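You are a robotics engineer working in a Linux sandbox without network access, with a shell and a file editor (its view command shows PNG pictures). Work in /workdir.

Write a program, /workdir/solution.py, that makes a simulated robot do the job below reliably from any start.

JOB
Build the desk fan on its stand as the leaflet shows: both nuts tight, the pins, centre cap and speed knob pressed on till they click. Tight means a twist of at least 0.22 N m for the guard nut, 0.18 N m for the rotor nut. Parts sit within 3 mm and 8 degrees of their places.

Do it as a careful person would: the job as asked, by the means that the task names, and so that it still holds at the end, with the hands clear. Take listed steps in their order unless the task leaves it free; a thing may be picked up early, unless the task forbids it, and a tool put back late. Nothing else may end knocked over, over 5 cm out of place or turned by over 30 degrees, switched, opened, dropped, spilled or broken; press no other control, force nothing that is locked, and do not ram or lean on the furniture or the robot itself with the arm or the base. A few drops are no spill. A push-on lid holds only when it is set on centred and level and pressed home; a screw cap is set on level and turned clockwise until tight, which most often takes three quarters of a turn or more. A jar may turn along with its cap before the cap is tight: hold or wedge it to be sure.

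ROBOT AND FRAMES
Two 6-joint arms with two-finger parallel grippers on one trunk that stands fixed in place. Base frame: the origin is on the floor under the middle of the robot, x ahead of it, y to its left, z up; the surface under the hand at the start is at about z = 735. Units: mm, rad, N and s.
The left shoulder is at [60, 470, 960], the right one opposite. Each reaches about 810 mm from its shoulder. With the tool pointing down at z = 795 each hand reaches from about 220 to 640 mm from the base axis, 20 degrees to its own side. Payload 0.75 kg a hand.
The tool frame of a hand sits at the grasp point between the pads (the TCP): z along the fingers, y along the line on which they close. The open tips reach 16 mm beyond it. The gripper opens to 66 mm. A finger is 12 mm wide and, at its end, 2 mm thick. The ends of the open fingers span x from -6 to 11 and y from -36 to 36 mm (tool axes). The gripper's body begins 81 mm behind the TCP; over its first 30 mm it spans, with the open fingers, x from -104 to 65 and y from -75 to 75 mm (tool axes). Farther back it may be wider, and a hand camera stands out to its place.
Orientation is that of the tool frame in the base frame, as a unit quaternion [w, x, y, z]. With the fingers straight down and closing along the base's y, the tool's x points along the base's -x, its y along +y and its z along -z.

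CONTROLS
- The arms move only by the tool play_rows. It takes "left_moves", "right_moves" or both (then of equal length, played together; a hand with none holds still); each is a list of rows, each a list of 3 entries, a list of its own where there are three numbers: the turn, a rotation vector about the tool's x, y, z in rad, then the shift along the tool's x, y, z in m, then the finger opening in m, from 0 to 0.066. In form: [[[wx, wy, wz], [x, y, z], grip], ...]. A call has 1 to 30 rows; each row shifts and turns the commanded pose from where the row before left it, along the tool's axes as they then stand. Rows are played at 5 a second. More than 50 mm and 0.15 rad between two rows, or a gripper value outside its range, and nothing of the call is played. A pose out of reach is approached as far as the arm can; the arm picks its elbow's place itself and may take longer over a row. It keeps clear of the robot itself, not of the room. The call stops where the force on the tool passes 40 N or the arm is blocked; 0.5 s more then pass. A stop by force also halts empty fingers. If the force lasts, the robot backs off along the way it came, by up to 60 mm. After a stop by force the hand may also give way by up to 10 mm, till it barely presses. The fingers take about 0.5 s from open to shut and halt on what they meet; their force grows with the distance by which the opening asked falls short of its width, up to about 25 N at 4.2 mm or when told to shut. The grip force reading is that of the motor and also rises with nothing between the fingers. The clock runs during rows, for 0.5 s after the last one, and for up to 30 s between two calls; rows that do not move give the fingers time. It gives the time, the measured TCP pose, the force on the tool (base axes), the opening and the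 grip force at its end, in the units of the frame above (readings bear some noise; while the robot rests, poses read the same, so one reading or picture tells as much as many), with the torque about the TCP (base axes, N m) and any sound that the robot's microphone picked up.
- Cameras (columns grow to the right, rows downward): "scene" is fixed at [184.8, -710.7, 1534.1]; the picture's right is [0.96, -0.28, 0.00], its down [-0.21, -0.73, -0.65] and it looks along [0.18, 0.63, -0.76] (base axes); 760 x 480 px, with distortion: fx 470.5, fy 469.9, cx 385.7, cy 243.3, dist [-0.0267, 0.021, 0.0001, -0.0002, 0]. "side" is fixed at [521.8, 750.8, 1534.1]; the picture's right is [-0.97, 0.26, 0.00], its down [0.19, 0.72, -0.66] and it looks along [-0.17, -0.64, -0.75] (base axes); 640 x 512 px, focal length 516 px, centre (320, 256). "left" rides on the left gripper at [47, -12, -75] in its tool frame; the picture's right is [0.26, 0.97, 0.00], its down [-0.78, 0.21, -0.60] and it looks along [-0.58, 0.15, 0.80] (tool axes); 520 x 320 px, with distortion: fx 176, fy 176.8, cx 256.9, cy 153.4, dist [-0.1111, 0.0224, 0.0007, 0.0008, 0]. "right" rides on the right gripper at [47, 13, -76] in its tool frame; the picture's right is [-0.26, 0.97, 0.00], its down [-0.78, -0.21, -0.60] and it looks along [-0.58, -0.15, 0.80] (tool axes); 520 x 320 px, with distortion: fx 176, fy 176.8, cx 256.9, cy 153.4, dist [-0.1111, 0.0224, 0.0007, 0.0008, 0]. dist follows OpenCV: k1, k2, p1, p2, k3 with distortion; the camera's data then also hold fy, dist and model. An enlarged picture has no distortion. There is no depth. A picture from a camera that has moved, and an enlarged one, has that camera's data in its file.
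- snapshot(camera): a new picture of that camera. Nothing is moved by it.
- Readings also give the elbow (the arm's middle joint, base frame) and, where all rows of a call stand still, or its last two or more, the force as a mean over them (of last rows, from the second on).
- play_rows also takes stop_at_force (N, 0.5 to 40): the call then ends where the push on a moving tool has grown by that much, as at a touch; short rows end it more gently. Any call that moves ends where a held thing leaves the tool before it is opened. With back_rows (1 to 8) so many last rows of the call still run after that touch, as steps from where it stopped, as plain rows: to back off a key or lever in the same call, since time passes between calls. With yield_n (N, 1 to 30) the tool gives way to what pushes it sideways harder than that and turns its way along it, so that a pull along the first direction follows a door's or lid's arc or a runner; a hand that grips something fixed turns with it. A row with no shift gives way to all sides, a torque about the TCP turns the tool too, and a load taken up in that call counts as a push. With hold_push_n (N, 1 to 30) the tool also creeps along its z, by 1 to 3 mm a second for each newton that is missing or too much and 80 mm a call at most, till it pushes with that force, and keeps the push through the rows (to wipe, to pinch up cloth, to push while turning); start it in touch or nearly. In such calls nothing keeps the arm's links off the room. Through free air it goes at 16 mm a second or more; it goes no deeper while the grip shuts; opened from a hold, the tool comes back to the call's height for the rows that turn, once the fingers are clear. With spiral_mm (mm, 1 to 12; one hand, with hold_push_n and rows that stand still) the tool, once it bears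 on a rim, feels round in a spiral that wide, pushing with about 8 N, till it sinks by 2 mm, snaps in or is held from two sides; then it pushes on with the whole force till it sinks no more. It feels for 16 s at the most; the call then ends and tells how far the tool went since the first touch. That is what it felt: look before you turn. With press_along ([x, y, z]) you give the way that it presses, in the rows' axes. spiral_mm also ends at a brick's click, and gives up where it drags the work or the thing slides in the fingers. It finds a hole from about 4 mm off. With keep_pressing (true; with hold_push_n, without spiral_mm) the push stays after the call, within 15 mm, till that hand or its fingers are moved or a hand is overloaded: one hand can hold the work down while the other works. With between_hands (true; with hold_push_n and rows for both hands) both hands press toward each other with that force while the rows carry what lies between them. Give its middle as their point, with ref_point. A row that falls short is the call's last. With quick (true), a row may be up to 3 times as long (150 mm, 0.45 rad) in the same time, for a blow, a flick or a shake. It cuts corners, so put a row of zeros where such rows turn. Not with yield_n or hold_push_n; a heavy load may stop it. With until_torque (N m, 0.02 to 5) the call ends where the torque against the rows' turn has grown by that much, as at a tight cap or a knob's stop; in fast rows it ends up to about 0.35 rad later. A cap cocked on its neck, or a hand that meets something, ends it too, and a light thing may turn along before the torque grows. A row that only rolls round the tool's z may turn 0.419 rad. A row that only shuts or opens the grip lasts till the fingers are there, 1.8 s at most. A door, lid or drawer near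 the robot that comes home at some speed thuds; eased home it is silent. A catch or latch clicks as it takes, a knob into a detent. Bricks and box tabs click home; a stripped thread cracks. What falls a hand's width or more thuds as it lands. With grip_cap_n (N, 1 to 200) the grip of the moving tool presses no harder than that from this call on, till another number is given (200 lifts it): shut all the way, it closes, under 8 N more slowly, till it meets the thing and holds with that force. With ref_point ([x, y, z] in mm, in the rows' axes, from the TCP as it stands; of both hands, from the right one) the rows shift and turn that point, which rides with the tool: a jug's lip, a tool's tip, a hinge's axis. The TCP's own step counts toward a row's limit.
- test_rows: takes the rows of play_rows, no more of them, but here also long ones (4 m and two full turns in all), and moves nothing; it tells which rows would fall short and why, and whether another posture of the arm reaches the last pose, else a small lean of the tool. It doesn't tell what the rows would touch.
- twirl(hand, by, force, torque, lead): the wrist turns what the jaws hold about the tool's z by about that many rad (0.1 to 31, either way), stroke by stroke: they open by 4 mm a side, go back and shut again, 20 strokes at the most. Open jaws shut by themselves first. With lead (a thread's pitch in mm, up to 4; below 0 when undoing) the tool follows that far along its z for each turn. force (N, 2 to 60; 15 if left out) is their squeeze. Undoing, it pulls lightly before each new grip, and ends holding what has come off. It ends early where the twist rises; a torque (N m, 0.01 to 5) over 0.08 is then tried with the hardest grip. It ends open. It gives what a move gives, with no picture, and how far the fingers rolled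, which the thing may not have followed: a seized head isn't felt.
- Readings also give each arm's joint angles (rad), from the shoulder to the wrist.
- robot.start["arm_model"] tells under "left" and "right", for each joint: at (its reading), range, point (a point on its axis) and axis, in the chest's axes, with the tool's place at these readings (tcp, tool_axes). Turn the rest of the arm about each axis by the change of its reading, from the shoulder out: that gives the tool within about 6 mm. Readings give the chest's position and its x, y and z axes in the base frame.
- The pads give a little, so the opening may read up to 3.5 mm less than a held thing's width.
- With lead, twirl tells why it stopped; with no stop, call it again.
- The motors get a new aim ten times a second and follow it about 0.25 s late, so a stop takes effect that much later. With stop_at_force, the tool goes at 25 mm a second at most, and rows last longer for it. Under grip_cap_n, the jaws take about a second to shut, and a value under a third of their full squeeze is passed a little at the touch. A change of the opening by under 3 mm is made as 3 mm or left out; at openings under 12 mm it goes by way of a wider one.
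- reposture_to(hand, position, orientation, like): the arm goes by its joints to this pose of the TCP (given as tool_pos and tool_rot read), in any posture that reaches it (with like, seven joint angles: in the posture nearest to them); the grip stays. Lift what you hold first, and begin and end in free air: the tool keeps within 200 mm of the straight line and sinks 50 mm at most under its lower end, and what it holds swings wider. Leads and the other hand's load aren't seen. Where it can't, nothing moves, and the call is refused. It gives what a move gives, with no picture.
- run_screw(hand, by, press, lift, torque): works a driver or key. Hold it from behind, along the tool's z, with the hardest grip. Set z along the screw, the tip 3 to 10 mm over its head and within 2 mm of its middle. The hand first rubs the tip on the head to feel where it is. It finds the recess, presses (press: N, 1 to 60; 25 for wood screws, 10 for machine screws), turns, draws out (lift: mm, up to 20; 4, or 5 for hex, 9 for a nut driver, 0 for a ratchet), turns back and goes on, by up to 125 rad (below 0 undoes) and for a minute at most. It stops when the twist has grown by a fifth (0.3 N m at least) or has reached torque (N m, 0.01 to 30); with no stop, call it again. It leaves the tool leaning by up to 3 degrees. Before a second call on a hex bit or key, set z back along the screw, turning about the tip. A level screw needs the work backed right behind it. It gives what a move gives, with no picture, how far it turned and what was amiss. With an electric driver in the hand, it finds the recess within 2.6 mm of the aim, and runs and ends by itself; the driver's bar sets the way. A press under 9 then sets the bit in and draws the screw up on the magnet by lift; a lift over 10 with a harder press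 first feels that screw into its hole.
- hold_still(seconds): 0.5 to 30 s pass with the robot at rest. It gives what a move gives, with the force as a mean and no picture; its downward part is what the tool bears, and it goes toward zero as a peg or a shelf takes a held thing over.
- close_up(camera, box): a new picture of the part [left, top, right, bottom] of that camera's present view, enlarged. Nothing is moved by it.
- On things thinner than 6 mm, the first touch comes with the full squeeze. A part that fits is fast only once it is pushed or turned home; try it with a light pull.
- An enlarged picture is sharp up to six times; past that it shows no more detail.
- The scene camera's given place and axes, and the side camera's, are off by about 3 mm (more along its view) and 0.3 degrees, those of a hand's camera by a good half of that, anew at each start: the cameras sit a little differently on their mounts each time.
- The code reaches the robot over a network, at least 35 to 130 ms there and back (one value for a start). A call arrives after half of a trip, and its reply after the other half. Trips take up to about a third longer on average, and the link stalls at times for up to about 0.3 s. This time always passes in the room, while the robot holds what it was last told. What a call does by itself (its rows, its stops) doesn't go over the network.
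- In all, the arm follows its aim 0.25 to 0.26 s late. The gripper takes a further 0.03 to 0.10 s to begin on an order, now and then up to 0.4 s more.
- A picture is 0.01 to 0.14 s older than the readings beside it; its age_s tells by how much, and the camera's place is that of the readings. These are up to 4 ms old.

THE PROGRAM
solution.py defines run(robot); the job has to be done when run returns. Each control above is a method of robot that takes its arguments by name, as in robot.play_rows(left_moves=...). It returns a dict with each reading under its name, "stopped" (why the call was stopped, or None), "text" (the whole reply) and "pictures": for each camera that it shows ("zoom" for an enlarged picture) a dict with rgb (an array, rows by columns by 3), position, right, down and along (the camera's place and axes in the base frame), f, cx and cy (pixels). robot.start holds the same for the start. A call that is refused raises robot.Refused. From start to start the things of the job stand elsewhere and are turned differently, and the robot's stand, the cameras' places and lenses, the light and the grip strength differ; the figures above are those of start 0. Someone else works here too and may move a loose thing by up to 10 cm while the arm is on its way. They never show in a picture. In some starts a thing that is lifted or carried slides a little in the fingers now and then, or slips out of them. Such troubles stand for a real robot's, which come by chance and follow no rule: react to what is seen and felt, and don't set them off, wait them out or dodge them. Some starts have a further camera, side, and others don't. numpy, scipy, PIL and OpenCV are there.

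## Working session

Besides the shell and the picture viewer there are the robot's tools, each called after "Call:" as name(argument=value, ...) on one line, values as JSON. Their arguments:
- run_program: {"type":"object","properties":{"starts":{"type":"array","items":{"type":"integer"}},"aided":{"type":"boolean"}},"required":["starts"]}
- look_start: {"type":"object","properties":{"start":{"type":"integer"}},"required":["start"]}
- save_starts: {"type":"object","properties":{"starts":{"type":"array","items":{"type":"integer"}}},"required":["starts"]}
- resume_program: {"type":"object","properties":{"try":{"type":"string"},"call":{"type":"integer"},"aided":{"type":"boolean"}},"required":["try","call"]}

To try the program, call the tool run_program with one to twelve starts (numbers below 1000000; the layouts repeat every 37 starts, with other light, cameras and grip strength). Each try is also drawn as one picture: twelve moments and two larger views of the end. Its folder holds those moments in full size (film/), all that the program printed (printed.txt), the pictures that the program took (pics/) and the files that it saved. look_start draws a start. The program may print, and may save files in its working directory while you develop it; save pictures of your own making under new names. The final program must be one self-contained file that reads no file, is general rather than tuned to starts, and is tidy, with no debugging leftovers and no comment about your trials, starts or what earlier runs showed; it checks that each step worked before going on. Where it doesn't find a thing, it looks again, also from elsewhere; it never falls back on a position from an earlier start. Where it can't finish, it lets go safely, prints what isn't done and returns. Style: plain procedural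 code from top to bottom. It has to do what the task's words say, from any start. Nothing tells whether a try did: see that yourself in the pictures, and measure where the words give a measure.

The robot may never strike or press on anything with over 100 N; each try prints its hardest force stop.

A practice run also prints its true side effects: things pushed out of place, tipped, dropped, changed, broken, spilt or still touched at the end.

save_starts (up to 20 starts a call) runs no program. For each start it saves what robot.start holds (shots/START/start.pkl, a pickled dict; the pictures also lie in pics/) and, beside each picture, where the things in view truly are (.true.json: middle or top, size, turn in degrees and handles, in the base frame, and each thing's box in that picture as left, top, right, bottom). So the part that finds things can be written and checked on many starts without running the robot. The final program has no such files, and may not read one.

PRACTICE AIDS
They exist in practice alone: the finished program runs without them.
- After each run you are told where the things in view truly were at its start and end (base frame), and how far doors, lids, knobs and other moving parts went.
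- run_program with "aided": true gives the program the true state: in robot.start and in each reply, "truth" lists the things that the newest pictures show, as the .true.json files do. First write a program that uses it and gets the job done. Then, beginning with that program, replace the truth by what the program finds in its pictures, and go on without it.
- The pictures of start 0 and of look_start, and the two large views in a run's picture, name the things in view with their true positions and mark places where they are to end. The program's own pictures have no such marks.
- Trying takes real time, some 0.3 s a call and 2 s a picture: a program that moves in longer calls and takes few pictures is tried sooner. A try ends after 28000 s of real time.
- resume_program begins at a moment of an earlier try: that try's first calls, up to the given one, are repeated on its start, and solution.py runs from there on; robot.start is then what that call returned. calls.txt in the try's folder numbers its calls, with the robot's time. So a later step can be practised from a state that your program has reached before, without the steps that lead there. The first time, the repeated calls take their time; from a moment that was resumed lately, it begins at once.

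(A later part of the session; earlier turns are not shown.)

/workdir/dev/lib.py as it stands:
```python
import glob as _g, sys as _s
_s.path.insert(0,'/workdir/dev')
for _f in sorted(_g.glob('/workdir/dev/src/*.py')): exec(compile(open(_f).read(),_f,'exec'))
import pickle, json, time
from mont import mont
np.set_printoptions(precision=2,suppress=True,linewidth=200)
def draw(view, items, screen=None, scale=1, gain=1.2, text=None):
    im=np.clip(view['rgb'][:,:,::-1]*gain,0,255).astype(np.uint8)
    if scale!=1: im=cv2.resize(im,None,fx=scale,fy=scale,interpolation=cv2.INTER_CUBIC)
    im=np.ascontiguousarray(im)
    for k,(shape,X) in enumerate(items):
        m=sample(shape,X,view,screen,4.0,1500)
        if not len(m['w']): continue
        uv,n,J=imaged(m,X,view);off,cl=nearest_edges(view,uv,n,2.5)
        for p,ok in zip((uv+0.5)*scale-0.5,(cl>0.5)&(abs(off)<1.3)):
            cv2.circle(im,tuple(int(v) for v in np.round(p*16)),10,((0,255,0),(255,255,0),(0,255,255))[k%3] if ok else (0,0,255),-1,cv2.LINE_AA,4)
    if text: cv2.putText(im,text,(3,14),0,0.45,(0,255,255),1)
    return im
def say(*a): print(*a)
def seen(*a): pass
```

```bash
cd /workdir/dev/src; cat 60_planning.py 70_handling.py 75_site.py
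```

```text
# ---------------------------------------------------------------- planning grips and ways

TIP = np.array([3.0, 0.0, 15.0])  # where the fingers pinch, in the tool's frame
# kind: the width between the fingers, the height of the fingertips on the part, and the gap at each open finger
GRIPS = {"stand": (32, 101, 8), "knob": (26, 6, 7), "rear guard": (4, 34, 8), "guard nut": (50, 4.5, 7),
         "spacer": (20, 4, 7), "hub": (52, 8, 7), "blade": (11, 18, 6), "cover": (52, 7, 7),
         "rotor nut": (28, 6, 7), "front guard": (44, 53, 8), "pin": (13, 4.2, 6), "cap": (38, 3.5, 7)}
RELAY = 1.5  # what it costs to put a part down on its way and take it anew


def tips_at(p, yaw, tilt):
    """The tool's pose with the lower corner of its fingertips at the height of p."""
    return pointing(np.add(p, (0, 0, 4 * abs(np.sin(tilt)))), yaw, tilt) @ frame(-TIP)


def raised(T, mm):
    return frame((0, 0, mm)) @ T


def robot_body(hand):
    """The arm's own foot, and the place where the other arm is parked."""
    shape, (x, y, z) = new_shape(), SHOULDER[hand]
    add_disc(shape, JOB.table, JOB.table + 190, 104, x=x, y=y)
    add_disc(shape, JOB.table + 190, z + 50, 64, x=x, y=y)
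    add_block(shape, rectangle(-50, 150, -y * 0.25, -y, JOB.table + 240), (0, 0, 330))
    return shape


def hand_balls(opening):
    """Balls (place and radius) that fill the hand."""
    balls = [(x, side * (opening / 2 + y), z, r) for side in (-1, 1)
             for z, x0, x1, y, r in ((15, 0, 7.5, 1, 1), (9, -1.5, 8, 2.3, 2), (1, -3, 8.5, 4.3, 3),
                                     (-9, -5, 9, 6.8, 4.7), (-22, -7, 10, 10, 7), (-42, -17, 16, 14, 10),
                                     (-65, -17, 16, 14, 10))
             for x in (x0, (x0 + x1) / 2, x1)]
    balls += [(x, y, -97, 17) for x in (-16, 16) for y in (-60, -30, 0, 30, 60)]
    balls += [(50, y, -84, 16) for y in (-12, 12)] + [(x, y, -103, 22) for x in (-84, -50) for y in (-8, 8)]
    balls += [(-88, 0, -135, 28), (-45, 0, -135, 28), (0, 0, -135, 42), (0, 0, -185, 38)]
    return np.array(balls, float)


def distances(shape, points):
    """How far each point lies from the shape's solids."""
    t, out = shape["tubes"], np.full(len(points), 1e3)
    if len(t):
        axis, length = unit(t[:, 3:6] - t[:, :3]), norm(t[:, 3:6] - t[:, :3], axis=1)
        along = points @ axis.T - (t[:, :3] * axis).sum(1)
        square = (points ** 2).sum(1)[:, None] - 2 * points @ t[:, :3].T + (t[:, :3] ** 2).sum(1) - along ** 2
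        radius = np.sqrt(np.maximum(square, 0))
        across = np.maximum(radius - t[:, 6:8].max(1), np.where(t[:, 8] > 0, t[:, 8] - radius, -1e3))
        beyond = np.maximum(-along, along - length)
        outside = np.hypot(np.maximum(across, 0), np.maximum(beyond, 0))
        out = (outside + np.minimum(np.maximum(across, beyond), 0)).min(1)
    for planes in shape["blocks"]:
        out = np.minimum(out, (points @ planes[:, :3].T - planes[:, 3]).max(1))
    return out


def standing(*left_out):
    """The pairs of shape and pose of all things in the room."""
    return [(shape_of(name), where(name)) for name in parts() if name not in left_out] + JOB.walls


def obstacles(hand, things):
    """What the hand must keep clear of: each thing's shape, the inverse of its pose, and its size."""
    return [(shape, inv(X), norm(shape["edges"][:, :3], axis=1).max())
            for shape, X in things + [(robot_body(hand), np.eye(4))]]


def room_around(balls, things, enough=30.0):
    """Each ball's distance to the nearest thing, as far as it is less than enough."""
    room = np.full(len(balls), enough)
    for shape, back, size in things:
        points = apply(back, balls[:, :3])
        near = norm(points, axis=1) < size + balls[:, 3] + enough
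        if near.any():
            room[near] = np.minimum(room[near], distances(shape, points[near]) - balls[near, 3])
    return room


def forearm_balls(hand, q):
    _, points, _ = linkage(hand, q)
    return np.c_[np.linspace(points[3], points[2], 6), np.full(6, 40.0)]


def arm_cost(hand, T, rise):
    """How awkward it is for the arm to come down by rise mm to each tool pose; infinite where it cannot."""
    low, high = joints_to(hand, T), joints_to(hand, raised(T, rise))
    elbow = np.minimum(low[..., 2], high[..., 2])
    roll = np.maximum(abs(low), abs(high))[..., [3, 5]].max(-1)
    cost = (12 * np.maximum(0.95 - elbow, 0) ** 2 + 4 * np.maximum(0.6 - low[..., 4], 0) + 8 * np.maximum(roll - 2.5, 0)
            + 0.1 * abs(low[..., 5]) + 2 * np.arccos(np.clip(-T[..., 2, 2], -1, 1)) ** 2)
    return np.where(np.isnan(cost), np.inf, cost)


def crowding(hand, T, opening, things, rise):
    """How tight it is for the hand to come down by rise mm to T with its fingers so far open."""
    balls = hand_balls(opening)
    wanted = np.clip(2 + 0.12 * (15 - balls[:, 2]), 2, 14)
    balls[:, :3] = apply(T, balls[:, :3])
    swept = [balls + (0, 0, z, 0) for z in np.linspace(0, rise, 4)]
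    room = room_around(np.concatenate(swept + [forearm_balls(hand, joints_to(hand, T))]), things)
    beside = room[:4 * len(balls)].reshape(4, -1).min(0)
    beside = np.minimum(beside, balls[:, 2] - balls[:, 3] - JOB.table + 2 * (balls[:, 3] < 2.5))
    share = min((beside / wanted).min(), room[4 * len(balls):].min() / 15)
    return np.inf if share < 0.5 else 3 * max(1.6 - share, 0) ** 2


def grips_on(kind, X):
    """The tool poses, in the part's frame, that hold it as it stands or lies at X, and the widths that they meet."""
    width, height, _ = GRIPS[kind]
    tilts, turns = np.array([0, 15, 28, 40]) * DEG, np.arange(24) * PI / 12
    if lean_of(X) > 45 * DEG:
        middle, heading = apply(X, (0, 0, 7)), np.arctan2(-X[1, 2], -X[0, 2])
        grips = [(inv(X) @ tips_at((*middle[:2], JOB.table + 3.5), heading + turn, tilt * DEG), width)
                 for turn in (0, PI) for tilt in (-36, -28, -15, 0, 15, 28, 36, 45)]
    elif kind == "blade":
        grips = [(tips_at((0, 0, height), k * PI / 2, tilt), (width, 6.4)[k % 2]) for k in range(4) for tilt in tilts]
    elif kind == "rear guard":
        grips = [(upright(yaw=turn) @ tips_at((89, 0, height), side * PI / 2, tilt), width)
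                 for turn in turns[np.isin(np.arange(24) % 6, (0, 1, 5))] for side in (-1, 1) for tilt in tilts]
    else:
        grips = [(tips_at((0, 0, height), turn, tilt), width) for turn in turns for tilt in tilts]
    return np.array([T for T, _ in grips]), np.array([w for _, w in grips], float)


def holding_costs(poses, grips, openings, things, rise, head_start=0.0, span=np.inf):
    """The cost of each hand, pose of the part and grip. Only those are worked out that, with their head start,
    come within span of the best; the others count as infinite."""
    tools, known, things = poses[:, None] @ grips, {}, [obstacles(hand, things) for hand in HANDS]
    cost = np.array([arm_cost(hand, tools, rise) for hand in HANDS])
    total, best, out = cost + head_start, np.inf, np.full(cost.shape, np.inf)
    for h, p, g in zip(*np.unravel_index(np.argsort(total, None), total.shape)):
        if total[h, p, g] >= best + span:
            break
        key = (h, openings[g], *np.round(tools[p, g, :3].ravel(), 1))
        if key not in known:
            known[key] = crowding(HANDS[h], tools[p, g], openings[g], things[h], rise)
        out[h, p, g] = cost[h, p, g] + known[key]
        best = min(best, total[h, p, g] + known[key])
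    return out


def taking_costs(name, things):
    """The grips on the part, their widths, the openings for them, and the cost of each hand and grip."""
    kind, X = NODES[name]["kind"], where(name)
    grips, widths = grips_on(kind, X)
    openings = np.minimum(widths + 2 * GRIPS[kind][2], 66)
    return grips, widths, openings, holding_costs(X[None], grips, openings, things + [(shape_of(name), X)], 35)


def footprint(shape, X):
    """The outline of a thing on the table's map."""
    return cv2.convexHull(np.int32(apply(X, shape["edges"][:, :3])[:, 1::-1] - CORNER[::-1]))


def free_spots(name):
    """Poses in which the part could stand elsewhere on the table, and what each adds to the cost."""
    free, X = JOB.ground.copy(), where(name)
    for shape, Y in standing(name) + JOB.planned:
        cv2.fillConvexPoly(free, footprint(shape, Y), 0)
    (v, u), radius = cv2.minEnclosingCircle(footprint(shape_of(name), X))
    middle = np.r_[CORNER + (u, v), 0]
    room = cv2.distanceTransform(free, cv2.DIST_L2, 3)[::25, ::25] - radius
    places, room = np.c_[GRID[::25, ::25][room > 14], np.zeros((room > 14).sum())], room[room > 14]
    turns = np.array([upright(yaw=k * PI / 6) @ moved(X, -middle) for k in range(12)])
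    detour = 0.001 * norm(places - middle, axis=1) + 0.02 * np.maximum(40 - room, 0)
    return (frame(places)[:, None] @ turns).reshape(-1, 4, 4), np.repeat(detour, len(turns))


def plan(name, goals, rise, straight=False, aside=False, relay=RELAY):
    """The easiest way to take the part to one of the goals, or to a spot on the table if it is easier to go on
    from there (with aside, in any case). With straight, only a grip along its axis will do at the goal."""
    others = standing(name)
    grips, widths, openings, taking = taking_costs(name, others)
    barred = np.where(straight & (grips[:, 2, 2] > -0.999), np.inf, 0)
    putting = holding_costs(goals, grips, widths + 8, [] if aside else others, rise, barred, 4) + barred

    def best_of(total, poses, final):
        h, p, g = np.unravel_index(total.argmin(), total.shape)
        return {"cost": total.min(), "hand": HANDS[h], "grip": grips[g], "width": widths[g], "opening": openings[g],
                "goal": poses[p], "index": p, "final": final}

    best, onward = best_of(taking + putting + (np.inf if aside else 0), goals, True), putting.min(1, keepdims=True)
    if best["cost"] <= taking.min() + onward.min() + relay:
        return best
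    spots, detour = free_spots(name)
    reach = np.array([arm_cost(hand, spots[:, None] @ grips, 35) for hand in HANDS])
    least = (taking + reach).min((0, 2)) + (reach + onward).min((0, 2)) + detour + relay
    for k in np.argsort(least)[:150]:
        if least[k] + 0.2 >= best["cost"]:
            break
        second = holding_costs(spots[k:k + 1], grips, openings, others + JOB.planned, 35, onward, 0) + onward
        first = holding_costs(spots[k:k + 1], grips, openings, others, 35, taking + second.min(), 0) + taking
        best = min(best, best_of(first + second.min() + detour[k] + relay, spots[k:k + 1], False),
                   key=lambda way: way["cost"])
    return best


def held_by(hand):
    return next((name for name in parts() if NODES[name]["parent"] == hand), None)


def way_is_clear(hand, path, opening, things):
    balls, load = hand_balls(opening), held_by(hand)
    if load:
        points = apply(NODES[load]["pose"], skin_of(shape_of(load)))
        balls = np.r_[balls, np.c_[points, np.zeros(len(points))]]
    for a, b in zip(path, path[1:]):
        swept = []
        for q in np.linspace(a, b, 2 + int(norm(b - a) / 0.04)):
            swept += [np.c_[apply(true_tool(hand, q), balls[:, :3]), balls[:, 3]], forearm_balls(hand, q)]
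        swept = np.concatenate(swept)
        if min(room_around(swept, things).min(), (swept[:, 2] - swept[:, 3]).min() - JOB.table) < 14:
            return False
    return True


def skin_of(shape):
    """Some points spread over the shape."""
    edges = shape["edges"]
    total = np.cumsum(norm(edges[:, :3] - edges[:, 3:6], axis=1) + 1e-6)
    marks = np.linspace(0, total[-1], 120, endpoint=False)
    index = np.searchsorted(total, marks)
    share = ((total[index] - marks) / np.diff(total, prepend=0)[index])[:, None]
    return edges[index, :3] * share + edges[index, 3:6] * (1 - share)


def column(hand, T, rise):
    """Joint readings from T straight up by rise, or as far as the arm reaches."""
    path = joints_to(hand, np.array([raised(T, z) for z in np.linspace(0, rise, 1 + int(np.ceil(rise / 25)))]))
    return list(itertools.takewhile(lambda q: not np.isnan(q).any(), path))


def travel(hand, T, opening=None):
    """Goes up, across and down to T, as low as is clear."""
    start, things = where(hand), obstacles(hand, standing(held_by(hand)))
    widest = max(ARMS[hand]["opening"], opening or 0)
    home = joints_to(hand, pointing((350, 290 * SIDE[hand], JOB.table + 330), -0.55 * SIDE[hand], 20 * DEG))
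    for via in ([], [home]):
        for level in np.arange(min(start[2, 3], T[2, 3]), JOB.table + 380, 20):
            rising = [ARMS[hand]["q"]] + column(hand, start, max(level - start[2, 3], 0))[1:]
            sinking = column(hand, T, max(level - T[2, 3], 0))[::-1]
            if sinking and way_is_clear(hand, rising[-1:] + via + sinking[:1], widest, things):
                return follow(hand, rising[1:] + via + sinking, opening, rest=1)
    raise Trouble(f"no clear way for the {hand} arm")


def park(hand):
    """Folds the arm over the robot's own stand, out of the cameras' way."""
    T = pointing((60, 240 * SIDE[hand], JOB.table + 260), -PI / 2 * SIDE[hand])
    if norm(gap(where(hand), T)[:3]) > 40:
        travel(hand, T)


def other_hand(hand):
    return HANDS[1 - HANDS.index(hand)]


# ---------------------------------------------------------------- taking parts and putting them down

def check_load(hand, name):
    """Looks how the part sits in the fingers now."""
    for mm, deg in ((0.6, 1), (2.5, 5), (5, 12)):
        loosen(name, spread((mm, 0.1, mm), (deg / 4, deg, deg / 4)))
        if look(hand, name):
            return
    raise Trouble(f"the {name} is not in the hand as it should be")


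def lift(hand, height):
    """Raises the hand by so much, also against a load that the soft joints give way to."""
    goal = raised(where(hand), height)
    for _ in range(4):
        slide_to(hand, goal, 8, rest=1)
        if goal[2, 3] - where(hand)[2, 3] < 6:
            break


def take(name, way):
    hand, grip = way["hand"], way["grip"]
    park(other_hand(hand))
    hover = max(35, corners_of(name)[:, 2].max() - apply(where(name) @ grip, TIP)[2] + 12)
    travel(hand, raised(where(name) @ grip, hover), way["opening"])
    loosen(name, spread((1.5, 1.5, 0), (0, 0, 5 * (NODES[name]["kind"] in ("pin", "blade", "hub")))))
    if not look(hand, name):
        raise Trouble(f"the {name} is not where it was")
    slide_to(hand, raised(where(name) @ grip, hover - 22), 8, rest=1)
    look(hand, name)
    slide_to(hand, where(name) @ grip, 5)
    settle(hand, where(name) @ grip, (1.2, 1.0, 1.5), TIP, 4)
    set_fingers(hand, 0, 4)
    say("grip", name, ARMS[hand]["width"], gap(where(hand), where(name) @ grip)[:3])  # dev
    if not -4.5 < ARMS[hand]["width"] - way["width"] < 2 or ARMS[hand]["width"] < 1:
        raise Trouble(f"the fingers did not close on the {name}")
    hang(name, hand)
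    loosen(name, spread((0.7, 2, 0.4), (2, 1, 3)))
    lift(hand, 25)
    check_load(hand, name)


def let_go(hand, name, parent, by=10):
    """Opens the fingers by so much and draws the hand up from the part, which stays with parent."""
    set_fingers(hand, min(ARMS[hand]["width"] + by, 66), 3)
    hang(name, parent)
    loosen(name, spread(1.2, 2))
    rebase(hand)
    rise = max(corners_of(name)[:, 2].max() - apply(where(hand), TIP)[2], 0) + 22
    follow(hand, column(hand, where(hand), rise)[1:], rest=1)


def put_down(hand, name, X):
    travel(hand, raised(X @ inv(NODES[name]["pose"]), 18))
    check_load(hand, name)
    for _ in range(4):
        slide_to(hand, raised(X @ inv(NODES[name]["pose"]), -1.5), 4, rest=1)
        if where(name)[2, 3] - X[2, 3] < 0.7:
            break
    if name == "stand":
        slide_to(hand, raised(where(hand), -10), 4, rest=1)
    let_go(hand, name, None)
    rest_on_table(name)
    look(hand, name)


def fetch(name, goals, rise, straight=False):
    """Gets the part into a hand that can take it to one of the goals, by way of the table if need be."""
    for k in range(4):
        way = plan(name, goals, rise, straight, relay=RELAY * (1 + k))
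        say("PLAN", name, way["hand"], "cost %.2f" % way["cost"], way["final"], way["goal"][:3, 3].round(), "tilt", (np.arccos(-np.array([(where(name) @ way["grip"])[2, 2], (way["goal"] @ way["grip"])[2, 2]])) / DEG).round())  # dev
        if way["cost"] == np.inf:
            break
        take(name, way)
        if way["final"]:
            return way
        put_down(way["hand"], name, way["goal"])
    raise Trouble(f"no way to bring the {name} to its place")


# ---------------------------------------------------------------- a place to build in

POST, LUG = (0, -112.1), 100.0
# kind: its height on the stand
SEATS = {"knob": 19.6, "rear guard": 94.4, "guard nut": 98, "spacer": 109.5, "hub": 119.5, "blade": 123.4,
         "cover": 137.5, "rotor nut": 152.5, "front guard": 134, "pin": 145, "cap": 194.5}


def seats_for(kind):
    """Every pose, in the stand's frame, that a part of this kind may have on the fan."""
    quarters = np.array([upright(yaw=k * PI / 2) for k in range(4)])
    spins = np.array([upright(z=SEATS[kind], yaw=k * PI / 12) for k in range(24)])
    if kind == "pin":
        return (quarters[:, None] @ upright(yaw=PI / 4) @ upright(LUG) @ spins).reshape(-1, 4, 4)
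    if kind in ROUND:
        return upright(*POST) @ spins if kind == "knob" else spins
    return quarters @ upright(17 * (kind == "blade"), 0, SEATS[kind])


def reach_costs(points, tilts=(0, 15, 28, 40), rise=35):
    """For each hand, how awkward it is to bring the fingertips to the points."""
    return np.array([np.min([arm_cost(hand, pointing(points + (0, 0, 15), np.arctan2(*(points - SHOULDER[hand]).T[1::-1]),
                                                     tilt * DEG), rise) for tilt in tilts], 0) for hand in HANDS])


def loose_parts():
    return [name for name in parts() if NODES[name]["parent"] is None and name not in ("stand", "rack")]


def site_costs(sites):
    """How hard it is to build the fan with its stand at each of these poses."""
    def at(x, y, z):
        return (sites @ (x, y, z, 1))[:, :3]

    lugs = [np.array([np.min([arm_cost(hand, pointing(at(LUG * np.cos(a), LUG * np.sin(a), 160), yaws + a + turn,
                                                      -45 * DEG), 30) for turn in np.arange(-2, 3) * 25 * DEG], 0)
                      for hand in HANDS]) for yaws in [np.arctan2(sites[:, 1, 0], sites[:, 0, 0])]
            for a in np.arange(1, 8, 2) * PI / 4]
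    placing = {"knob": reach_costs(at(*POST, 25), (0, 15)), "guard nut": 3 * reach_costs(at(0, 0, 102), (0,), 90),
               "rotor nut": 3 * reach_costs(at(0, 0, 158), (0,), 40), "pin": np.mean(np.min(lugs, 1), 0) + np.zeros((2, 1))}
    on_shaft, total, back = 1.5 * reach_costs(at(0, 0, 130), rise=70), 0, np.linalg.inv(sites)
    for name in loose_parts():
        kind, outline = NODES[name]["kind"], apply(where(name), skin_of(shape_of(name))[::8])
        taking = reach_costs(outline.mean(0, keepdims=True))
        near = back[:, :2] @ np.c_[outline, np.ones(len(outline))].T
        under = ((abs(near[:, 0]) < 85) & (abs(near[:, 1] + 35) < 118)).any(1)
        beside = norm(back[:, :2] @ (*outline.mean(0), 1), axis=1) < 165 * (kind not in ("knob", "rear guard"))
        in_the_way = (under | beside) * RELAY * (4 if "guard" in kind.split()[1:] else 1)
        total = total + (placing.get(kind, on_shaft) + np.maximum(np.minimum(taking - taking.min(), RELAY), in_the_way)).min(0)
    return total


def choose_site():
    """Where the stand should be: where it is, unless another place is much easier."""
    here = where("stand")
    x, y, yaw = np.mgrid[JOB.edge + 55:600:20, -280:281:20, 0:2 * PI - 0.01:PI / 12].reshape(3, -1)
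    sites = frame(np.c_[x, y, 0 * x + JOB.table], about_z(yaw))
    free = JOB.ground.copy()
    if "rack" in NODES:
        cv2.fillConvexPoly(free, footprint(SHAPES["rack"], where("rack")), 0)
    foot = np.c_[SHAPES["stand"]["edges"][:20, :3], np.ones(20)]
    u, v = np.clip(np.int32(sites[:, :2] @ foot.T - CORNER[:, None]), 0, (CELL * CELLS - 1)[:, None]).transpose(1, 0, 2)
    sites = np.r_[[here], sites[(cv2.distanceTransform(free, cv2.DIST_L2, 3)[u, v] > 6).all(1)]]
    cost = site_costs(sites) + 4 * (np.arange(len(sites)) > 0) + 0.003 * norm(sites[:, :3, 3] - here[:3, 3], axis=1)
    grips, _, _, taking = taking_costs("stand", standing("stand"))
    best = np.argsort(cost)[:400]
    carrying = np.array([arm_cost(hand, sites[best, None] @ grips, 60) for hand in HANDS]) + taking
    choice = best[np.argmin(cost[best] + carrying.min((0, 2)) * (best > 0))]
    say("SITE", sites[choice][:2, 3], yaw_of(sites[choice]) / DEG, "cost", cost[choice], "here", cost[0], "best", cost.min(), carrying.min((0, 2))[best == choice])  # dev
    return sites[choice], choice > 0


def in_the_way(name, planned):
    """Whether the part stands where the planned things are to be, or could not be taken from beside them."""
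    skin = apply(where(name), skin_of(shape_of(name)))
    low = np.r_[skin, skin * (1, 1, 0) + (0, 0, JOB.table + 10)]
    if min(distances(shape, apply(inv(X), low)).min() for shape, X in planned) < 12:
        return True
    return taking_costs(name, standing(name, "stand") + planned)[3].min() > taking_costs(name, [])[3].min() + 3


def put_aside(name, site):
    kind = NODES[name]["kind"]
    way = plan(name, site @ seats_for(kind), 60, kind.endswith("nut"), aside=True)
    say("ASIDE", name, way["hand"], "cost %.2f" % way["cost"], way["goal"][:3, 3].round())  # dev
    if way["cost"] == np.inf:
        raise Trouble(f"no way to put the {name} aside")
    take(name, way)
    put_down(way["hand"], name, way["goal"])


def make_room(site, planned, names):
    for name in sorted(names, key=lambda n: norm(where(n)[:3, 3] - site[:3, 3])):
        if in_the_way(name, planned):
            put_aside(name, site)


def plan_fan(site):
    JOB.planned = [(SHAPES["stand"], site)] + [(SHAPES[kind], site @ seats_for(kind)[0])
                                               for kind in ("rear guard", "front guard")]


def place_stand():
    site, elsewhere = choose_site()
    plan_fan(site)
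    if elsewhere:
        make_room(site, JOB.planned[:1], loose_parts())
        way = fetch("stand", site[None], 40)
        put_down(way["hand"], "stand", site)
        for camera in fixed_cameras():
            look(camera, "stand")
        plan_fan(where("stand"))
```

```bash
cd /workdir/dev; cat exp/base.py exp/lib1.py exp/e9.py x.sh L V; ls /workdir/runs
```

```text
import gzip, pickle, traceback, os, time
np.set_printoptions(precision=2,suppress=True,linewidth=200)
DEV=SimpleNamespace(n=0,log=open('log.txt','w'),data=[],t=0.0,calls=0,hand=None,real=time.time())
def say(*a):
    print('%6.1f c%d'%(DEV.t,DEV.calls),*a,file=DEV.log,flush=True)
def drawn(view, items, screen=None, text=None):
    im=view['rgb'][:,:,::-1].astype(np.float32);im=np.ascontiguousarray(np.clip(im*np.clip(110/im.mean(),1,2.5),0,255).astype(np.uint8))
    for k,(shape,X) in enumerate(items):
        m=sample(shape,X,view,screen,5.0,900)
        if not len(m['w']): continue
        uv,n,J=imaged(m,X,view);off,cl=nearest_edges(view,uv,n,2.5)
        for p,ok in zip(uv,(cl>0.5)&(abs(off)<1.3)):
            cv2.circle(im,tuple(int(v) for v in np.round(p*16)),12,(0,255,0) if ok else (0,0,255),-1,cv2.LINE_AA,4)
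    if text: cv2.putText(im,text,(3,14),0,0.5,(0,255,255),1)
    return im
def seen(name,view,shape,found,screen,good,X):
    DEV.n+=1;g=gap(X,found['pose'])
    txt='%03d %s %s m%.2f n%d s%.0f %s'%(DEV.n,view['camera'],name,found['match'],found['count'],found['surprise'],'' if good else 'BAD')
    say('  see',txt,g[:3].round(1),(g[3:]/DEG).round(1))
    cv2.imwrite('v%03d.jpg'%DEV.n,drawn(view,[(shape,found['pose'])],screen,txt),[1,85])
    if view['camera'] in HANDS: DEV.data.append(dict(n=DEV.n,name=name,cam=view['camera'],q=ARMS[view['camera']]['q'].copy(),rel=inv(view['pose'])@found['pose'],R=view['pose'][:3,:3],info=found['info'],good=good,parent=NODES[name]['parent'],match=found['match']))
def photo(camera,p,size=30,text=''):
    v=zoom(camera,np.array([p],float),size)
    if v is not None:
        DEV.n+=1;cv2.imwrite('v%03d.jpg'%DEV.n,drawn(v,[],None,'%03d %s'%(DEV.n,text)),[1,85]);say('  photo',DEV.n,camera,text)
class Spy:
    def __init__(s,r): s.r=r;s.start=r.start;s.Refused=r.Refused
    def __getattr__(s,k):
        def f(**kw):
            r=getattr(s.r,k)(**kw);DEV.calls+=1
            if 'time' in r:
                DEV.t=r['time']
                extra=[l for l in r['text'].split('\n') if not l.startswith(('time:','left_','right_','chest','left joints allow','right joints allow'))]
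                if extra or r.get('stopped'): say('  <',k,r.get('stopped'),extra)
            return r
        return f
KIND={'fan stand':'stand','brass spacer':'spacer','rotor hub':'hub','fan blade':'blade','hub cover':'cover','guard pin':'pin'}
def true_pose(t):
    k=KIND.get(t['name'],t['name']);X=upright(*t['centre'][:2],735,t['yaw']*DEG)
    if k=='stand': X=X@upright(0,35)
    if k=='blade': X=X@upright(-29,0)
    if k=='pin': X=X@frame((0,0,6.45),rot((0,PI/2,0)))
    return k,X
def from_truth(truth):
    n={}
    for t in truth:
        k,X=true_pose(t);n[k]=n.get(k,0)+1
        add_node(k+(' %d'%n[k] if k in('blade','pin') else ''),None,X,spread((2,2,0.1),(0.05,0.05,0.01 if k in ROUND and k!='pin' else 3)),kind=k)
def run(robot):
    try: main(Spy(robot))
    except Exception: print(traceback.format_exc()[-700:]);say(traceback.format_exc())
    say('end; real',round(time.time()-DEV.real))
    pickle.dump((DEV.data,NODES,JOB.cov,ARMS,CAMERAS and {k:{a:b for a,b in v.items() if a in('pose','f','dist','centre','size')} for k,v in CAMERAS.items()}),open('state.pkl','wb'))
def checkpoint(tag):
    cams={k:{a:b for a,b in v.items() if a in('pose','f','dist','centre','size')} for k,v in CAMERAS.items()}
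    job={k:v for k,v in vars(JOB).items() if k!='robot'}
    with gzip.open('ck_%s.pkl.gz'%tag.replace(' ','_'),'wb') as f: pickle.dump((NODES,ARMS,cams,job,DEV.calls,DEV.t),f)
    say('CHECKPOINT',tag,'real',round(time.time()-DEV.real))
def restore(robot,path):
    n,a,c,job,DEV.calls,DEV.t=pickle.load(gzip.open(path));NODES.update(n);ARMS.update(a);CAMERAS.update(c);vars(JOB).update(job);JOB.robot=robot
def swing(hand,T,opening=None,rest=1):
    q=joints_to(hand,T)
    if q is None: raise Trouble('reach')
    follow(hand,[q],opening,rest)
def azimuth(hand,p): return np.arctan2(*(np.array(p)-SHOULDER[hand])[1::-1])
def state(h,tag=''):
    a=ARMS[h];say(tag,'tip',apply(where(h),TIP).round(1),'w',a['width'],'F',a['force'],'pre',gap(tool_at(h,a['q']),tool_at(h,a['aim']-SAG))[:3].round(1))
def rel(name,other='stand'):
    g=inv(where(other))@where(name);return '%s rel %s %s'%(name,g[:3,3],(rotvec(g)/DEG).round(1))
def push_to(h,T,step=3,rest=0,**kw):
    return lead(h,path_through(h,between(where(h),T,step)),rest=rest,**kw)
def relax(h):
    ARMS[h]['side']=np.zeros(6);send(h,[ARMS[h]['q']+SAG])
def resync(h):
    ARMS[h]['side']=np.zeros(6);ARMS[h]['aim']=ARMS[h]['q']+SAG
def take(name,p):
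    h=p['hand'];kind=NODES[name]['kind'];park('left' if h=='right' else 'right')
    T0=where(name)@p['grip'];off=inv(where(name))@T0;X0=where(name)
    def grasp():
        X=where(name)
        if kind in ROUND:
            X=frame(X[:3,3],rot(np.cross(X0[:3,2],X[:3,2]))@X0[:3,:3])
        return X@off
    travel(h,raised(grasp(),35),min(66,p['width']+2*GRIPS[kind][2]));look(h,name)
    slide_to(h,raised(grasp(),8),8,rest=1);look(h,name)
    slide_to(h,grasp(),4);ok=settle(h,grasp(),(1,1,1),TIP);state(h,'at grasp %s'%ok)
    r=set_fingers(h,0,4);state(h,'closed')
    hang(name,h);loosen(name,spread((1.5,1.5,1),(2,3,2)));G=NODES[name]['pose'].copy()
    slide_to(h,raised(where(h),30),8,rest=1);look(h,name);say('shift',gap(G,NODES[name]['pose'])*[1,1,1,57,57,57],'in hand',NODES[name]['pose'][:3,3])
def variants(X,n): return [X@upright(yaw=k*2*PI/n) for k in range(n)]
def aim_for(h,name,X):
    """tool pose that puts the held part at X (round parts keep the tool's heading)"""
    T=X@inv(NODES[name]['pose'])
    if NODES[name]['kind'] in ROUND:
        T=X@upright(yaw=yaw_of(inv(X)@where(name)))@inv(NODES[name]['pose'])
    return T
def still(h,n): return [[[0,0,0],[0,0,0],ARMS[h]['opening']/1000]]*n
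def spiral(h,mm,force):
    r=JOB.robot.play_rows(**{h+'_moves':still(h,5)},hold_push_n=force,spiral_mm=mm,press_along=(where(h)[:3,:3].T@[0,0,-1.]).tolist());take_readings(r);resync(h);return r
def press(h,force,n=10):
    r=JOB.robot.play_rows(**{h+'_moves':still(h,n)},hold_push_n=force,press_along=(where(h)[:3,:3].T@[0,0,-1.]).tolist());take_readings(r);resync(h);return r
def bring(name,locals_,gate,allowed=None):
    """pick and hover above the gate; returns hand and seat function"""
    rise=gate-locals_[0][2,3]+12
    p=plan(name,[where('stand')@L for L in locals_],rise,allowed=allowed);say('PLAN',name,p['cost'],p.get('hand'),'tilt',np.arccos(-(where(name)@p['grip'])[2,2])/DEG)
    h=p['hand'];take(name,p);things=obstacles(name)
    L=min(locals_,key=lambda L:pose_cost(h,where('stand')@L@inv(NODES[name]['pose']),p['width']+8,things,rise))
    travel(h,raised(where('stand')@L@inv(NODES[name]['pose']),rise+12))
    at=lambda z:aim_for(h,name,where('stand')@frame((L[0,3],L[1,3],z),L[:3,:3]))
    loosen(name,spread(0.7,1));loosen('stand',spread((1,1,0),(0,0,0.5)));look(h,name);look(h,'stand');look('scene',name);look('scene','stand')
    return h,at
def height(name): return (inv(where('stand'))@where(name))[2,3]
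def through(h,name,at,gate,depth=3.5,tol=0.6,sp=3):
    pt=NODES[name]['pose'][:3,3]
    slide_to(h,at(gate+3),4,rest=1);look(h,name);look(h,'stand');c=DEV.calls
    ok=settle(h,at(gate+2.5),(tol,1.2,0.8),pt,8);say('settled',ok,DEV.calls-c,rel(name))
    push_to(h,at(gate-depth),2,rest=1);state(h,'pushed');say(rel(name))
    if height(name)>gate-1.5:
        push_to(h,at(gate-depth-3),2,rest=1);state(h,'pushed more');say(rel(name))
    if height(name)>gate-1.5 and sp:
        photo(h,where(name)[:3,3],40);relax(h);spiral(h,sp,10);state(h,'spiral');say(rel(name))
    loosen(name,spread(0.7,1));loosen('stand',spread((1,1,0),(0,0,0.5)));look(h,name);look(h,'stand');say('seen',rel(name))
def release(h,name,extra=10,rise=45):
    relax(h);set_fingers(h,min(66,ARMS[h]['width']+extra),2);hang(name,'stand');state(h,'released');rebase(h)
    slide_to(h,raised(where(h),rise),10,rest=1);loosen(name,spread((1,1,2),2));loosen('stand',spread((1,1,0),(0,0,0.5)))
    look(h,'stand');look(h,name);look('scene','stand');look('scene',name);say('DONE',rel(name))
def setup(robot):
    begin(robot);from_truth(robot.start['truth'])
    for k in HANDS: find_own_fingers(k)
    x=round(robot.start['truth'][0]['centre'][0])
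    for k,p in zip(('knob','cap'),{358:((428,543),(286,358)),443:((228,522),(360,483))}[x]): add_node(k,None,upright(*p,735),spread((6,6,0.1),0.05),kind=k)
    for n in ('stand','knob','cap'): look('scene',n)
def twirl(h,**kw):
    r=JOB.robot.twirl(hand=h,**kw);take_readings(r);resync(h);ARMS[h]['opening']=ARMS[h]['width'];state(h,'twirled');return r
def main(robot):
    print(os.getcwd(),os.path.exists('/workdir/dev/lib.py'))
    begin(robot);say('missing',survey());checkpoint('survey')
    for t in robot.start['truth']:
        k,X=true_pose(t);d,n=min((norm(where(n)[:2,3]-X[:2,3]),n) for n in parts() if NODES[n]['kind']==k);say(n,(where(n)-X)[:3,3])
    place_stand();checkpoint('stand')
cd /workdir/dev; cat exp/base.py "$@" > exp/cur.py; python build.py exp/cur.py
#!/bin/bash
# L start [run]: path of newest run folder
ls -d /workdir/runs/${2}*_start$1 | tail -1
#!/bin/bash
# V start cols width n...  montage of v pictures of the newest run
d=$(/workdir/dev/L $1 $RUN); c=$2; w=$3; shift 3; f=""; for n in "$@"; do f="$f $d/v$(printf %03d $((10#$n))).jpg"; done
python /workdir/dev/mont.py /workdir/view/a.png $c $w 1.0 $f
002_start0
003_start0
004_start0
005_start0
006_start0
007_start13
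007_start4
007_start5
008_start0
008_start13
008_start14
008_start17
009_start13
009_start14
010_start14
011_start14
011_start17
012_start17
013_start13
014_start13
014_start17
015_start13
016_start0
016_start1
016_start2
016_start3
016_start4
016_start5
016_start6
016_start7
016_start8
016_start9
017_start0
017_start2
017_start7
017_start9
```

```bash
cd /workdir/runs; for s in 0 2 7 9; do echo == $s; grep -v -e "  see " -e "  seed" 017_start$s/log.txt | cut -c1-420 | grep -v "^  File\|^    " | tail -22; done
```

```text
== 0
  36.5 c66 blade 2 [-2.98  0.18 -0.  ]
  36.5 c66 blade 4 [ 4.6  -3.54 -0.  ]
  36.5 c66 cover [ 1.42 -1.05  0.  ]
  36.5 c66 front guard [ 2.06 -0.86 -0.16]
  36.5 c66 guard nut [ 2.46 -0.57 -0.  ]
  36.5 c66 rotor nut [ 2.15 -1.21  0.  ]
  36.5 c66 pin 4 [ 1.9 -4.6 -0. ]
  36.5 c66 pin 2 [ 2.71 -1.01 -0.  ]
  36.5 c66 pin 1 [ 1.33 -1.54 -0.  ]
  36.5 c66 pin 3 [ 1.21 -0.92 -0.  ]
  36.5 c66 SITE [291.   0.] 180.0 cost 14.501401969953976 here inf best 14.485822587797452 [1.11]
  36.5 c66 ASIDE blade 3 left cost 2.14 [505. 464. 735.]
  55.9 c76 grip blade 3 5.8 [0.35 0.34 0.93]
  68.1 c85 ASIDE guard nut left cost 2.16 [600. 411. 735.]
  78.1 c93 grip guard nut 48.4 [-0.29  0.22  0.4 ]
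  89.3 c102 PLAN stand left cost 1.10 True [291.   0. 735.] tilt [15. 15.]
 105.5 c112 grip stand 31.0 [-0.48 -0.88  1.35]
 110.5 c116   < play_rows stopped in row 2 (left hand): the force on the tool passed its limit at 40 N (the readings are from after the stop); the commanded pose is now the measured one ['stops so far: 1, the hardest at 40 N', 'stopped in row 2 (left hand): the force on the tool passed its limit at 40 N (the readings are from after the stop); the commanded pose is now the measured one']
 110.5 c116 Traceback (most recent call last):
<run_path>.Trouble: the left arm was stopped: stopped in row 2 (left hand): the force on the tool passed its limit at 40 N (the readings are from after the stop); the commanded pose is now the measured one

 110.5 c116 end; real 120
== 2
  40.2 c76 cover [-0.85 -4.03  0.  ]
  40.2 c76 front guard [-2.38 -4.99 -0.22]
  40.2 c76 guard nut [-0.74 -4.48 -0.  ]
  40.2 c76 rotor nut [-1.  -3.9  0. ]
  40.2 c76 pin 1 [-3.23 -5.28  0.  ]
  40.2 c76 pin 3 [-1.17 -4.35 -0.  ]
  40.2 c76 pin 2 [-0.61 -4.9  -0.  ]
  40.2 c76 pin 4 [-3.48 -6.36  0.  ]
  40.2 c76 SITE [451. 160.] -15.00000000000005 cost 18.61724524678564 here inf best 18.44887656113812 [2.92]
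  40.2 c76 ASIDE cover left cost 1.89 [550. 486. 735.]
  62.0 c86 grip cover 51.5 [ 1.38 -0.96  1.6 ]
  72.3 c94 ASIDE blade 3 left cost 2.23 [372. 391. 735.]
  81.8 c102 grip blade 3 10.3 [-1.02  0.96 -0.69]
  92.0 c110 ASIDE knob left cost 7.11 [601. 560. 735.]
 103.9 c120 grip knob 24.7 [-0.53  3.26 -1.35]
 116.5 c129 PLAN stand left cost 2.92 True [451. 160. 735.] tilt [40. 40.]
 131.9 c139 grip stand 31.0 [-0.18  0.69  0.36]
 135.8 c142   < play_rows stopped in row 3 (left hand): the force on the tool passed its limit at 40 N (the readings are from after the stop); the commanded pose is now the measured one ['stops so far: 1, the hardest at 40 N', 'stopped in row 3 (left hand): the force on the tool passed its limit at 40 N (the readings are from after the stop); the commanded pose is now the measured one']
 135.8 c142 Traceback (most recent call last):
<run_path>.Trouble: the left arm was stopped: stopped in row 3 (left hand): the force on the tool passed its limit at 40 N (the readings are from after the stop); the commanded pose is now the measured one

 135.8 c142 end; real 148
== 7
  41.1 c65 blade 2 [ 0.3   2.05 -0.  ]
  41.1 c65 blade 1 [ 5.06 -5.44 -0.  ]
  41.1 c65 blade 4 [-1.3   0.92 -0.  ]
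  41.1 c65 blade 3 [ 7.55 -0.91  0.  ]
  41.1 c65 cover [3.7  0.13 0.  ]
  41.1 c65 front guard [ 3.36 -0.67 -0.12]
  41.1 c65 guard nut [3.82 0.47 0.  ]
  41.1 c65 rotor nut [ 3.78 -0.7   0.  ]
  41.1 c65 pin 2 [ 2.04 -0.9  -0.  ]
  41.1 c65 pin 4 [ 4.95 -1.63 -0.  ]
  41.1 c65 pin 3 [ 1.57  2.73 -0.  ]
  41.1 c65 pin 1 [ 2.06 -1.56  0.  ]
  41.1 c65 SITE [500. 200.] -30.00000000000003 cost nan here nan best nan [inf]
  41.1 c65 ASIDE cap left cost 2.03 [325. 236. 735.]
  61.1 c74 grip cap 36.9 [0.03 0.63 0.1 ]
  70.1 c82 ASIDE rear guard left cost 4.27 [725. 285. 735.]
  81.2 c92 grip rear guard 2.9 [-1.43  0.54 -1.64]
  91.4 c101 PLAN stand left cost inf True [500. 200. 735.] tilt [0. 0.]
  91.4 c101 Traceback (most recent call last):
<run_path>.Trouble: no way to bring the stand to its place

  91.4 c101 end; real 115
== 9
  39.4 c65 blade 4 [ 0.7   5.03 -0.  ]
  39.4 c65 blade 1 [ 4.65 -2.52 -0.  ]
  39.4 c65 cover [ 0.12 -1.12 -0.  ]
  39.4 c65 front guard [-0.47 -0.01 -0.11]
  39.4 c65 guard nut [-0.39 -0.48 -0.  ]
  39.4 c65 rotor nut [-0.11 -0.92  0.  ]
  39.4 c65 pin 3 [ 1.1  -1.36 -0.  ]
  39.4 c65 pin 4 [ 0.83 -0.13  0.  ]
  39.4 c65 pin 2 [ 0.49  0.59 -0.  ]
  39.4 c65 pin 1 [ 0.4  -1.38 -0.  ]
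  39.4 c65 SITE [368.  40.] 90.0 cost 17.54034495419122 here inf best 17.403266930322815 [1.7]
  39.4 c65 ASIDE blade 2 left cost 2.05 [362. 309. 735.]
  57.8 c75 grip blade 2 5.7 [ 1.3  -2.3   3.85]
  69.2 c83 ASIDE guard nut left cost 1.92 [525. 436. 735.]
  78.6 c92 grip guard nut 48.7 [-0.56  1.49 -1.54]
  90.4 c101 PLAN stand left cost 1.69 True [368.  40. 735.] tilt [28. 28.]
 104.2 c111 grip stand 31.0 [-1.79  1.61 -2.84]
 108.2 c114   < play_rows stopped in row 3 (left hand): the force on the tool passed its limit at 40 N (the readings are from after the stop); the commanded pose is now the measured one ['stops so far: 1, the hardest at 40 N', 'stopped in row 3 (left hand): the force on the tool passed its limit at 40 N (the readings are from after the stop); the commanded pose is now the measured one']
 108.2 c114 Traceback (most recent call last):
<run_path>.Trouble: the left arm was stopped: stopped in row 3 (left hand): the force on the tool passed its limit at 40 N (the readings are from after the stop); the commanded pose is now the measured one

 108.2 c114 end; real 120
```

View /workdir/view/leaflet.png

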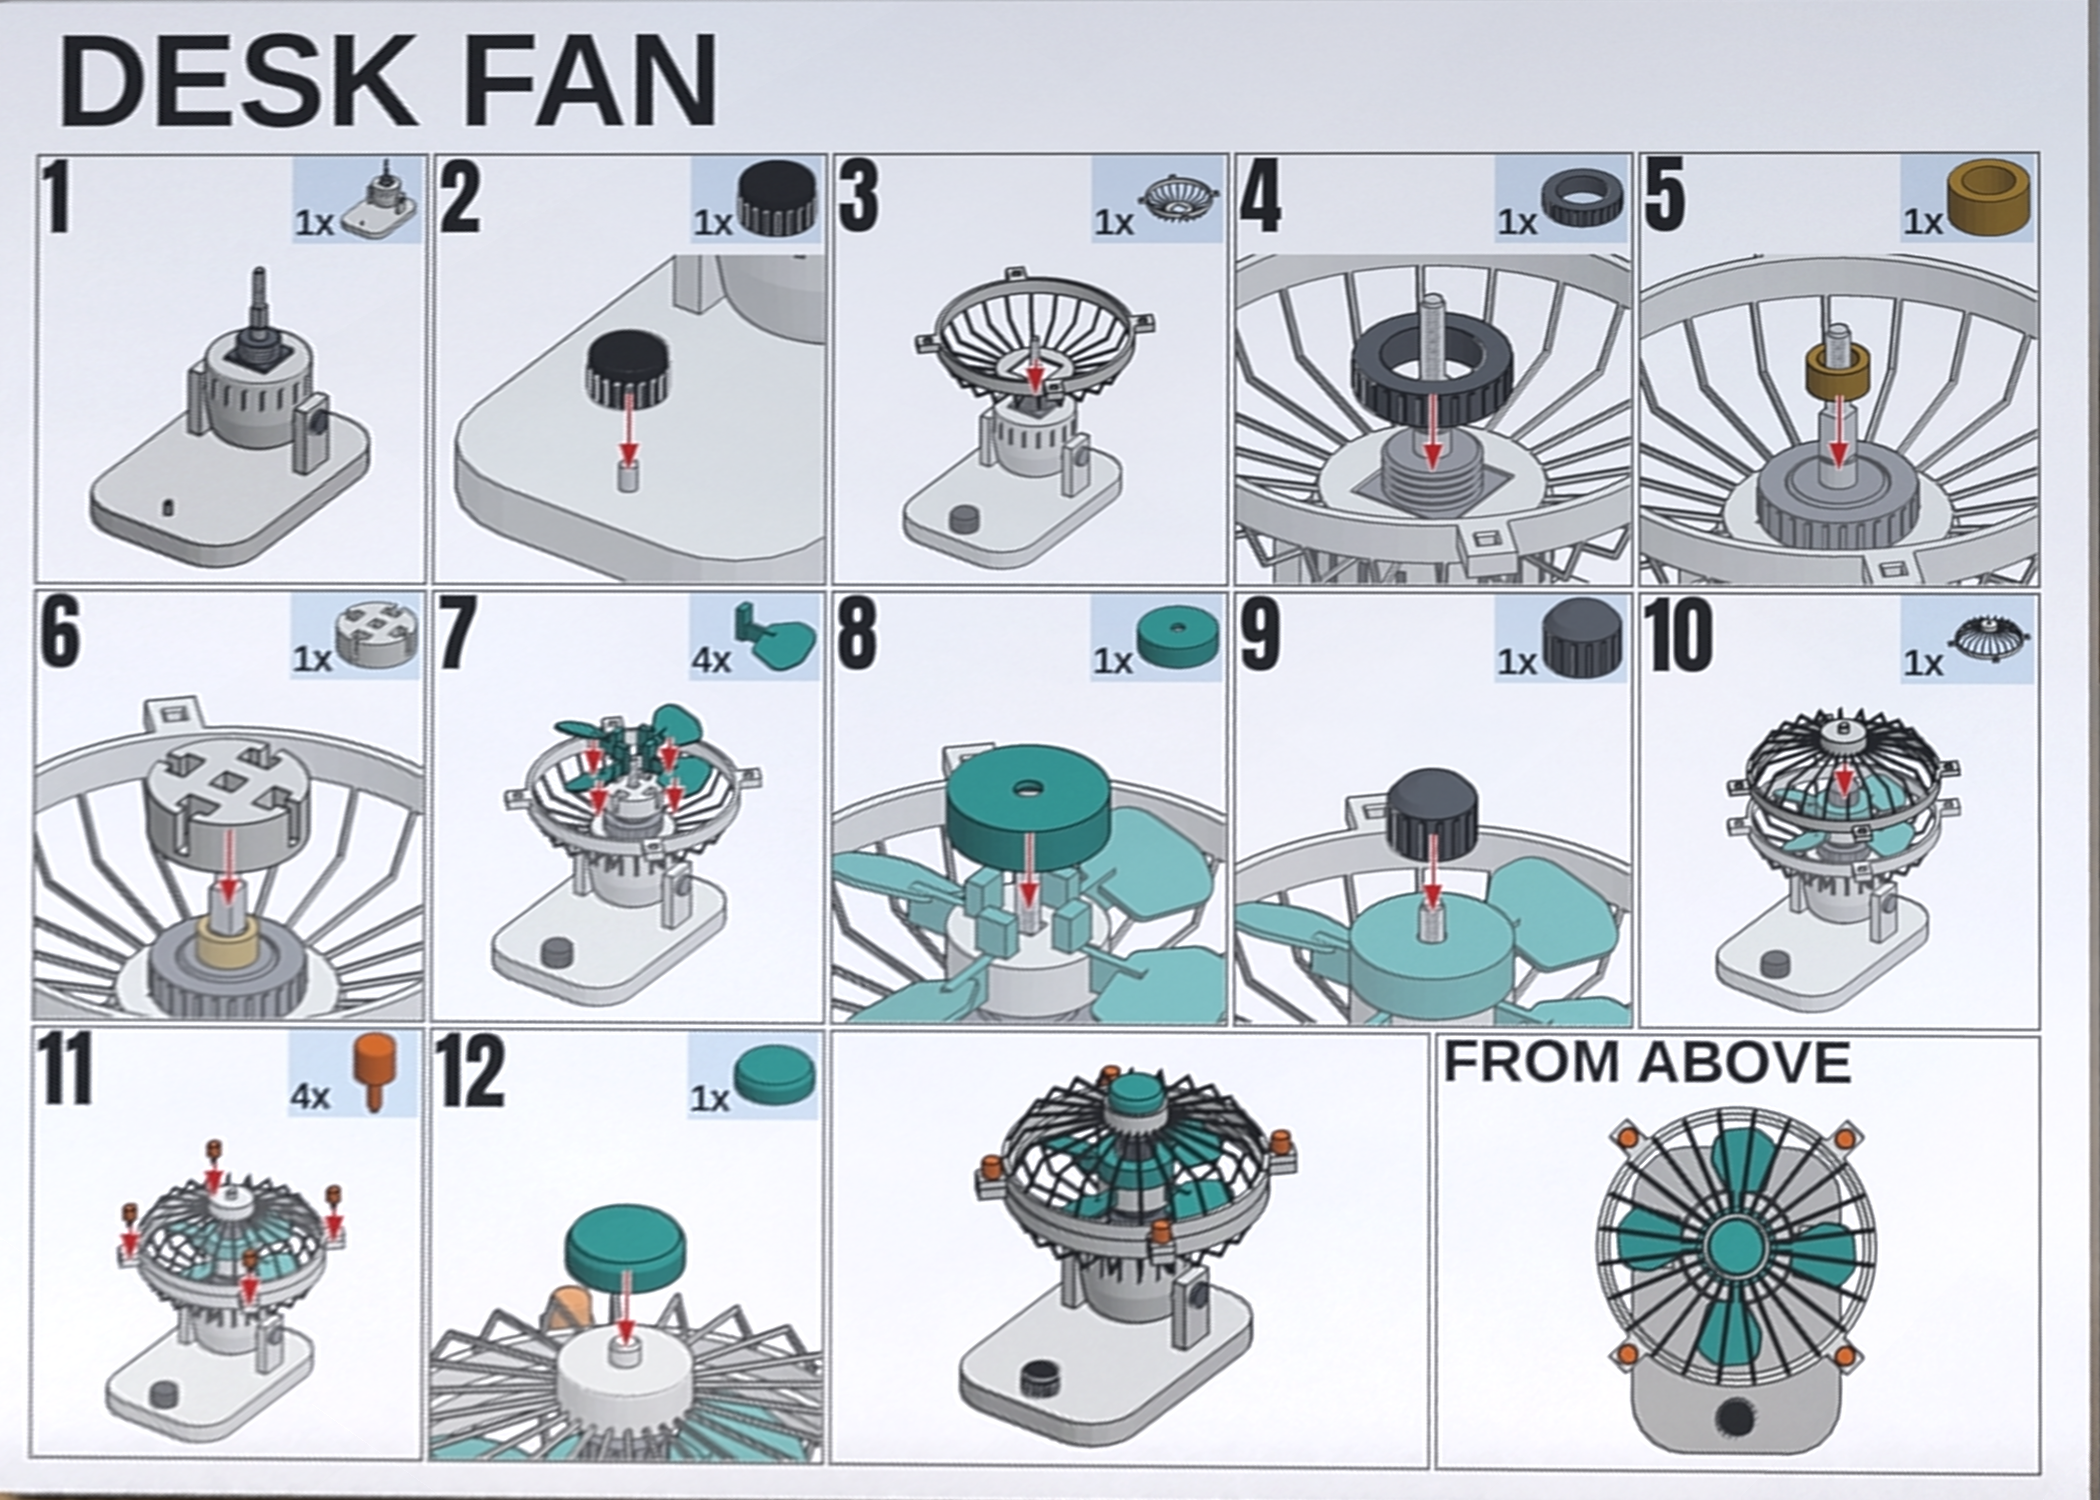

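View /workdir/start0/pics/000_scene.png

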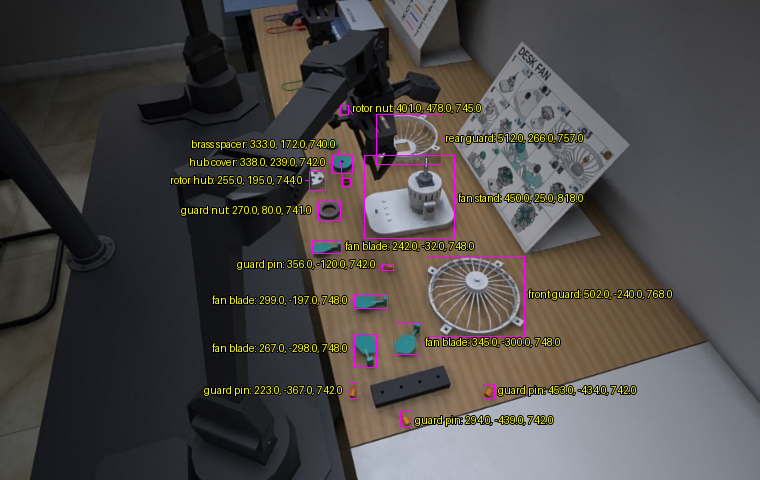

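```bash
cd /workdir/runs; ls 017_start0 | head -20 | tr '\n' ' '; tail -8 017_start0/calls.txt | cut -c1-600; echo; grep -l "stand" 01[0-5]*/log.txt | head; grep -n -i -A12 "closed" 010_start14/log.txt | cut -c1-200 | head -60
```

```text
calls.txt ck_survey.pkl.gz film film.png log.txt pics printed.txt solution.py state.pkl v001.jpg v002.jpg v003.jpg v004.jpg v005.jpg v006.jpg v007.jpg v008.jpg v009.jpg v010.jpg v011.jpg 109 102.3 s play_rows
110 103.0 s play_rows
111 103.8 s play_rows
112 105.5 s play_rows
113 107.1 s play_rows
114 108.5 s play_rows
115 109.4 s play_rows
116 110.5 s play_rows

011_start14/log.txt
011_start17/log.txt
013_start13/log.txt
014_start13/log.txt
014_start17/log.txtgrep: 010_start14/log.txt: No such file or directory
```

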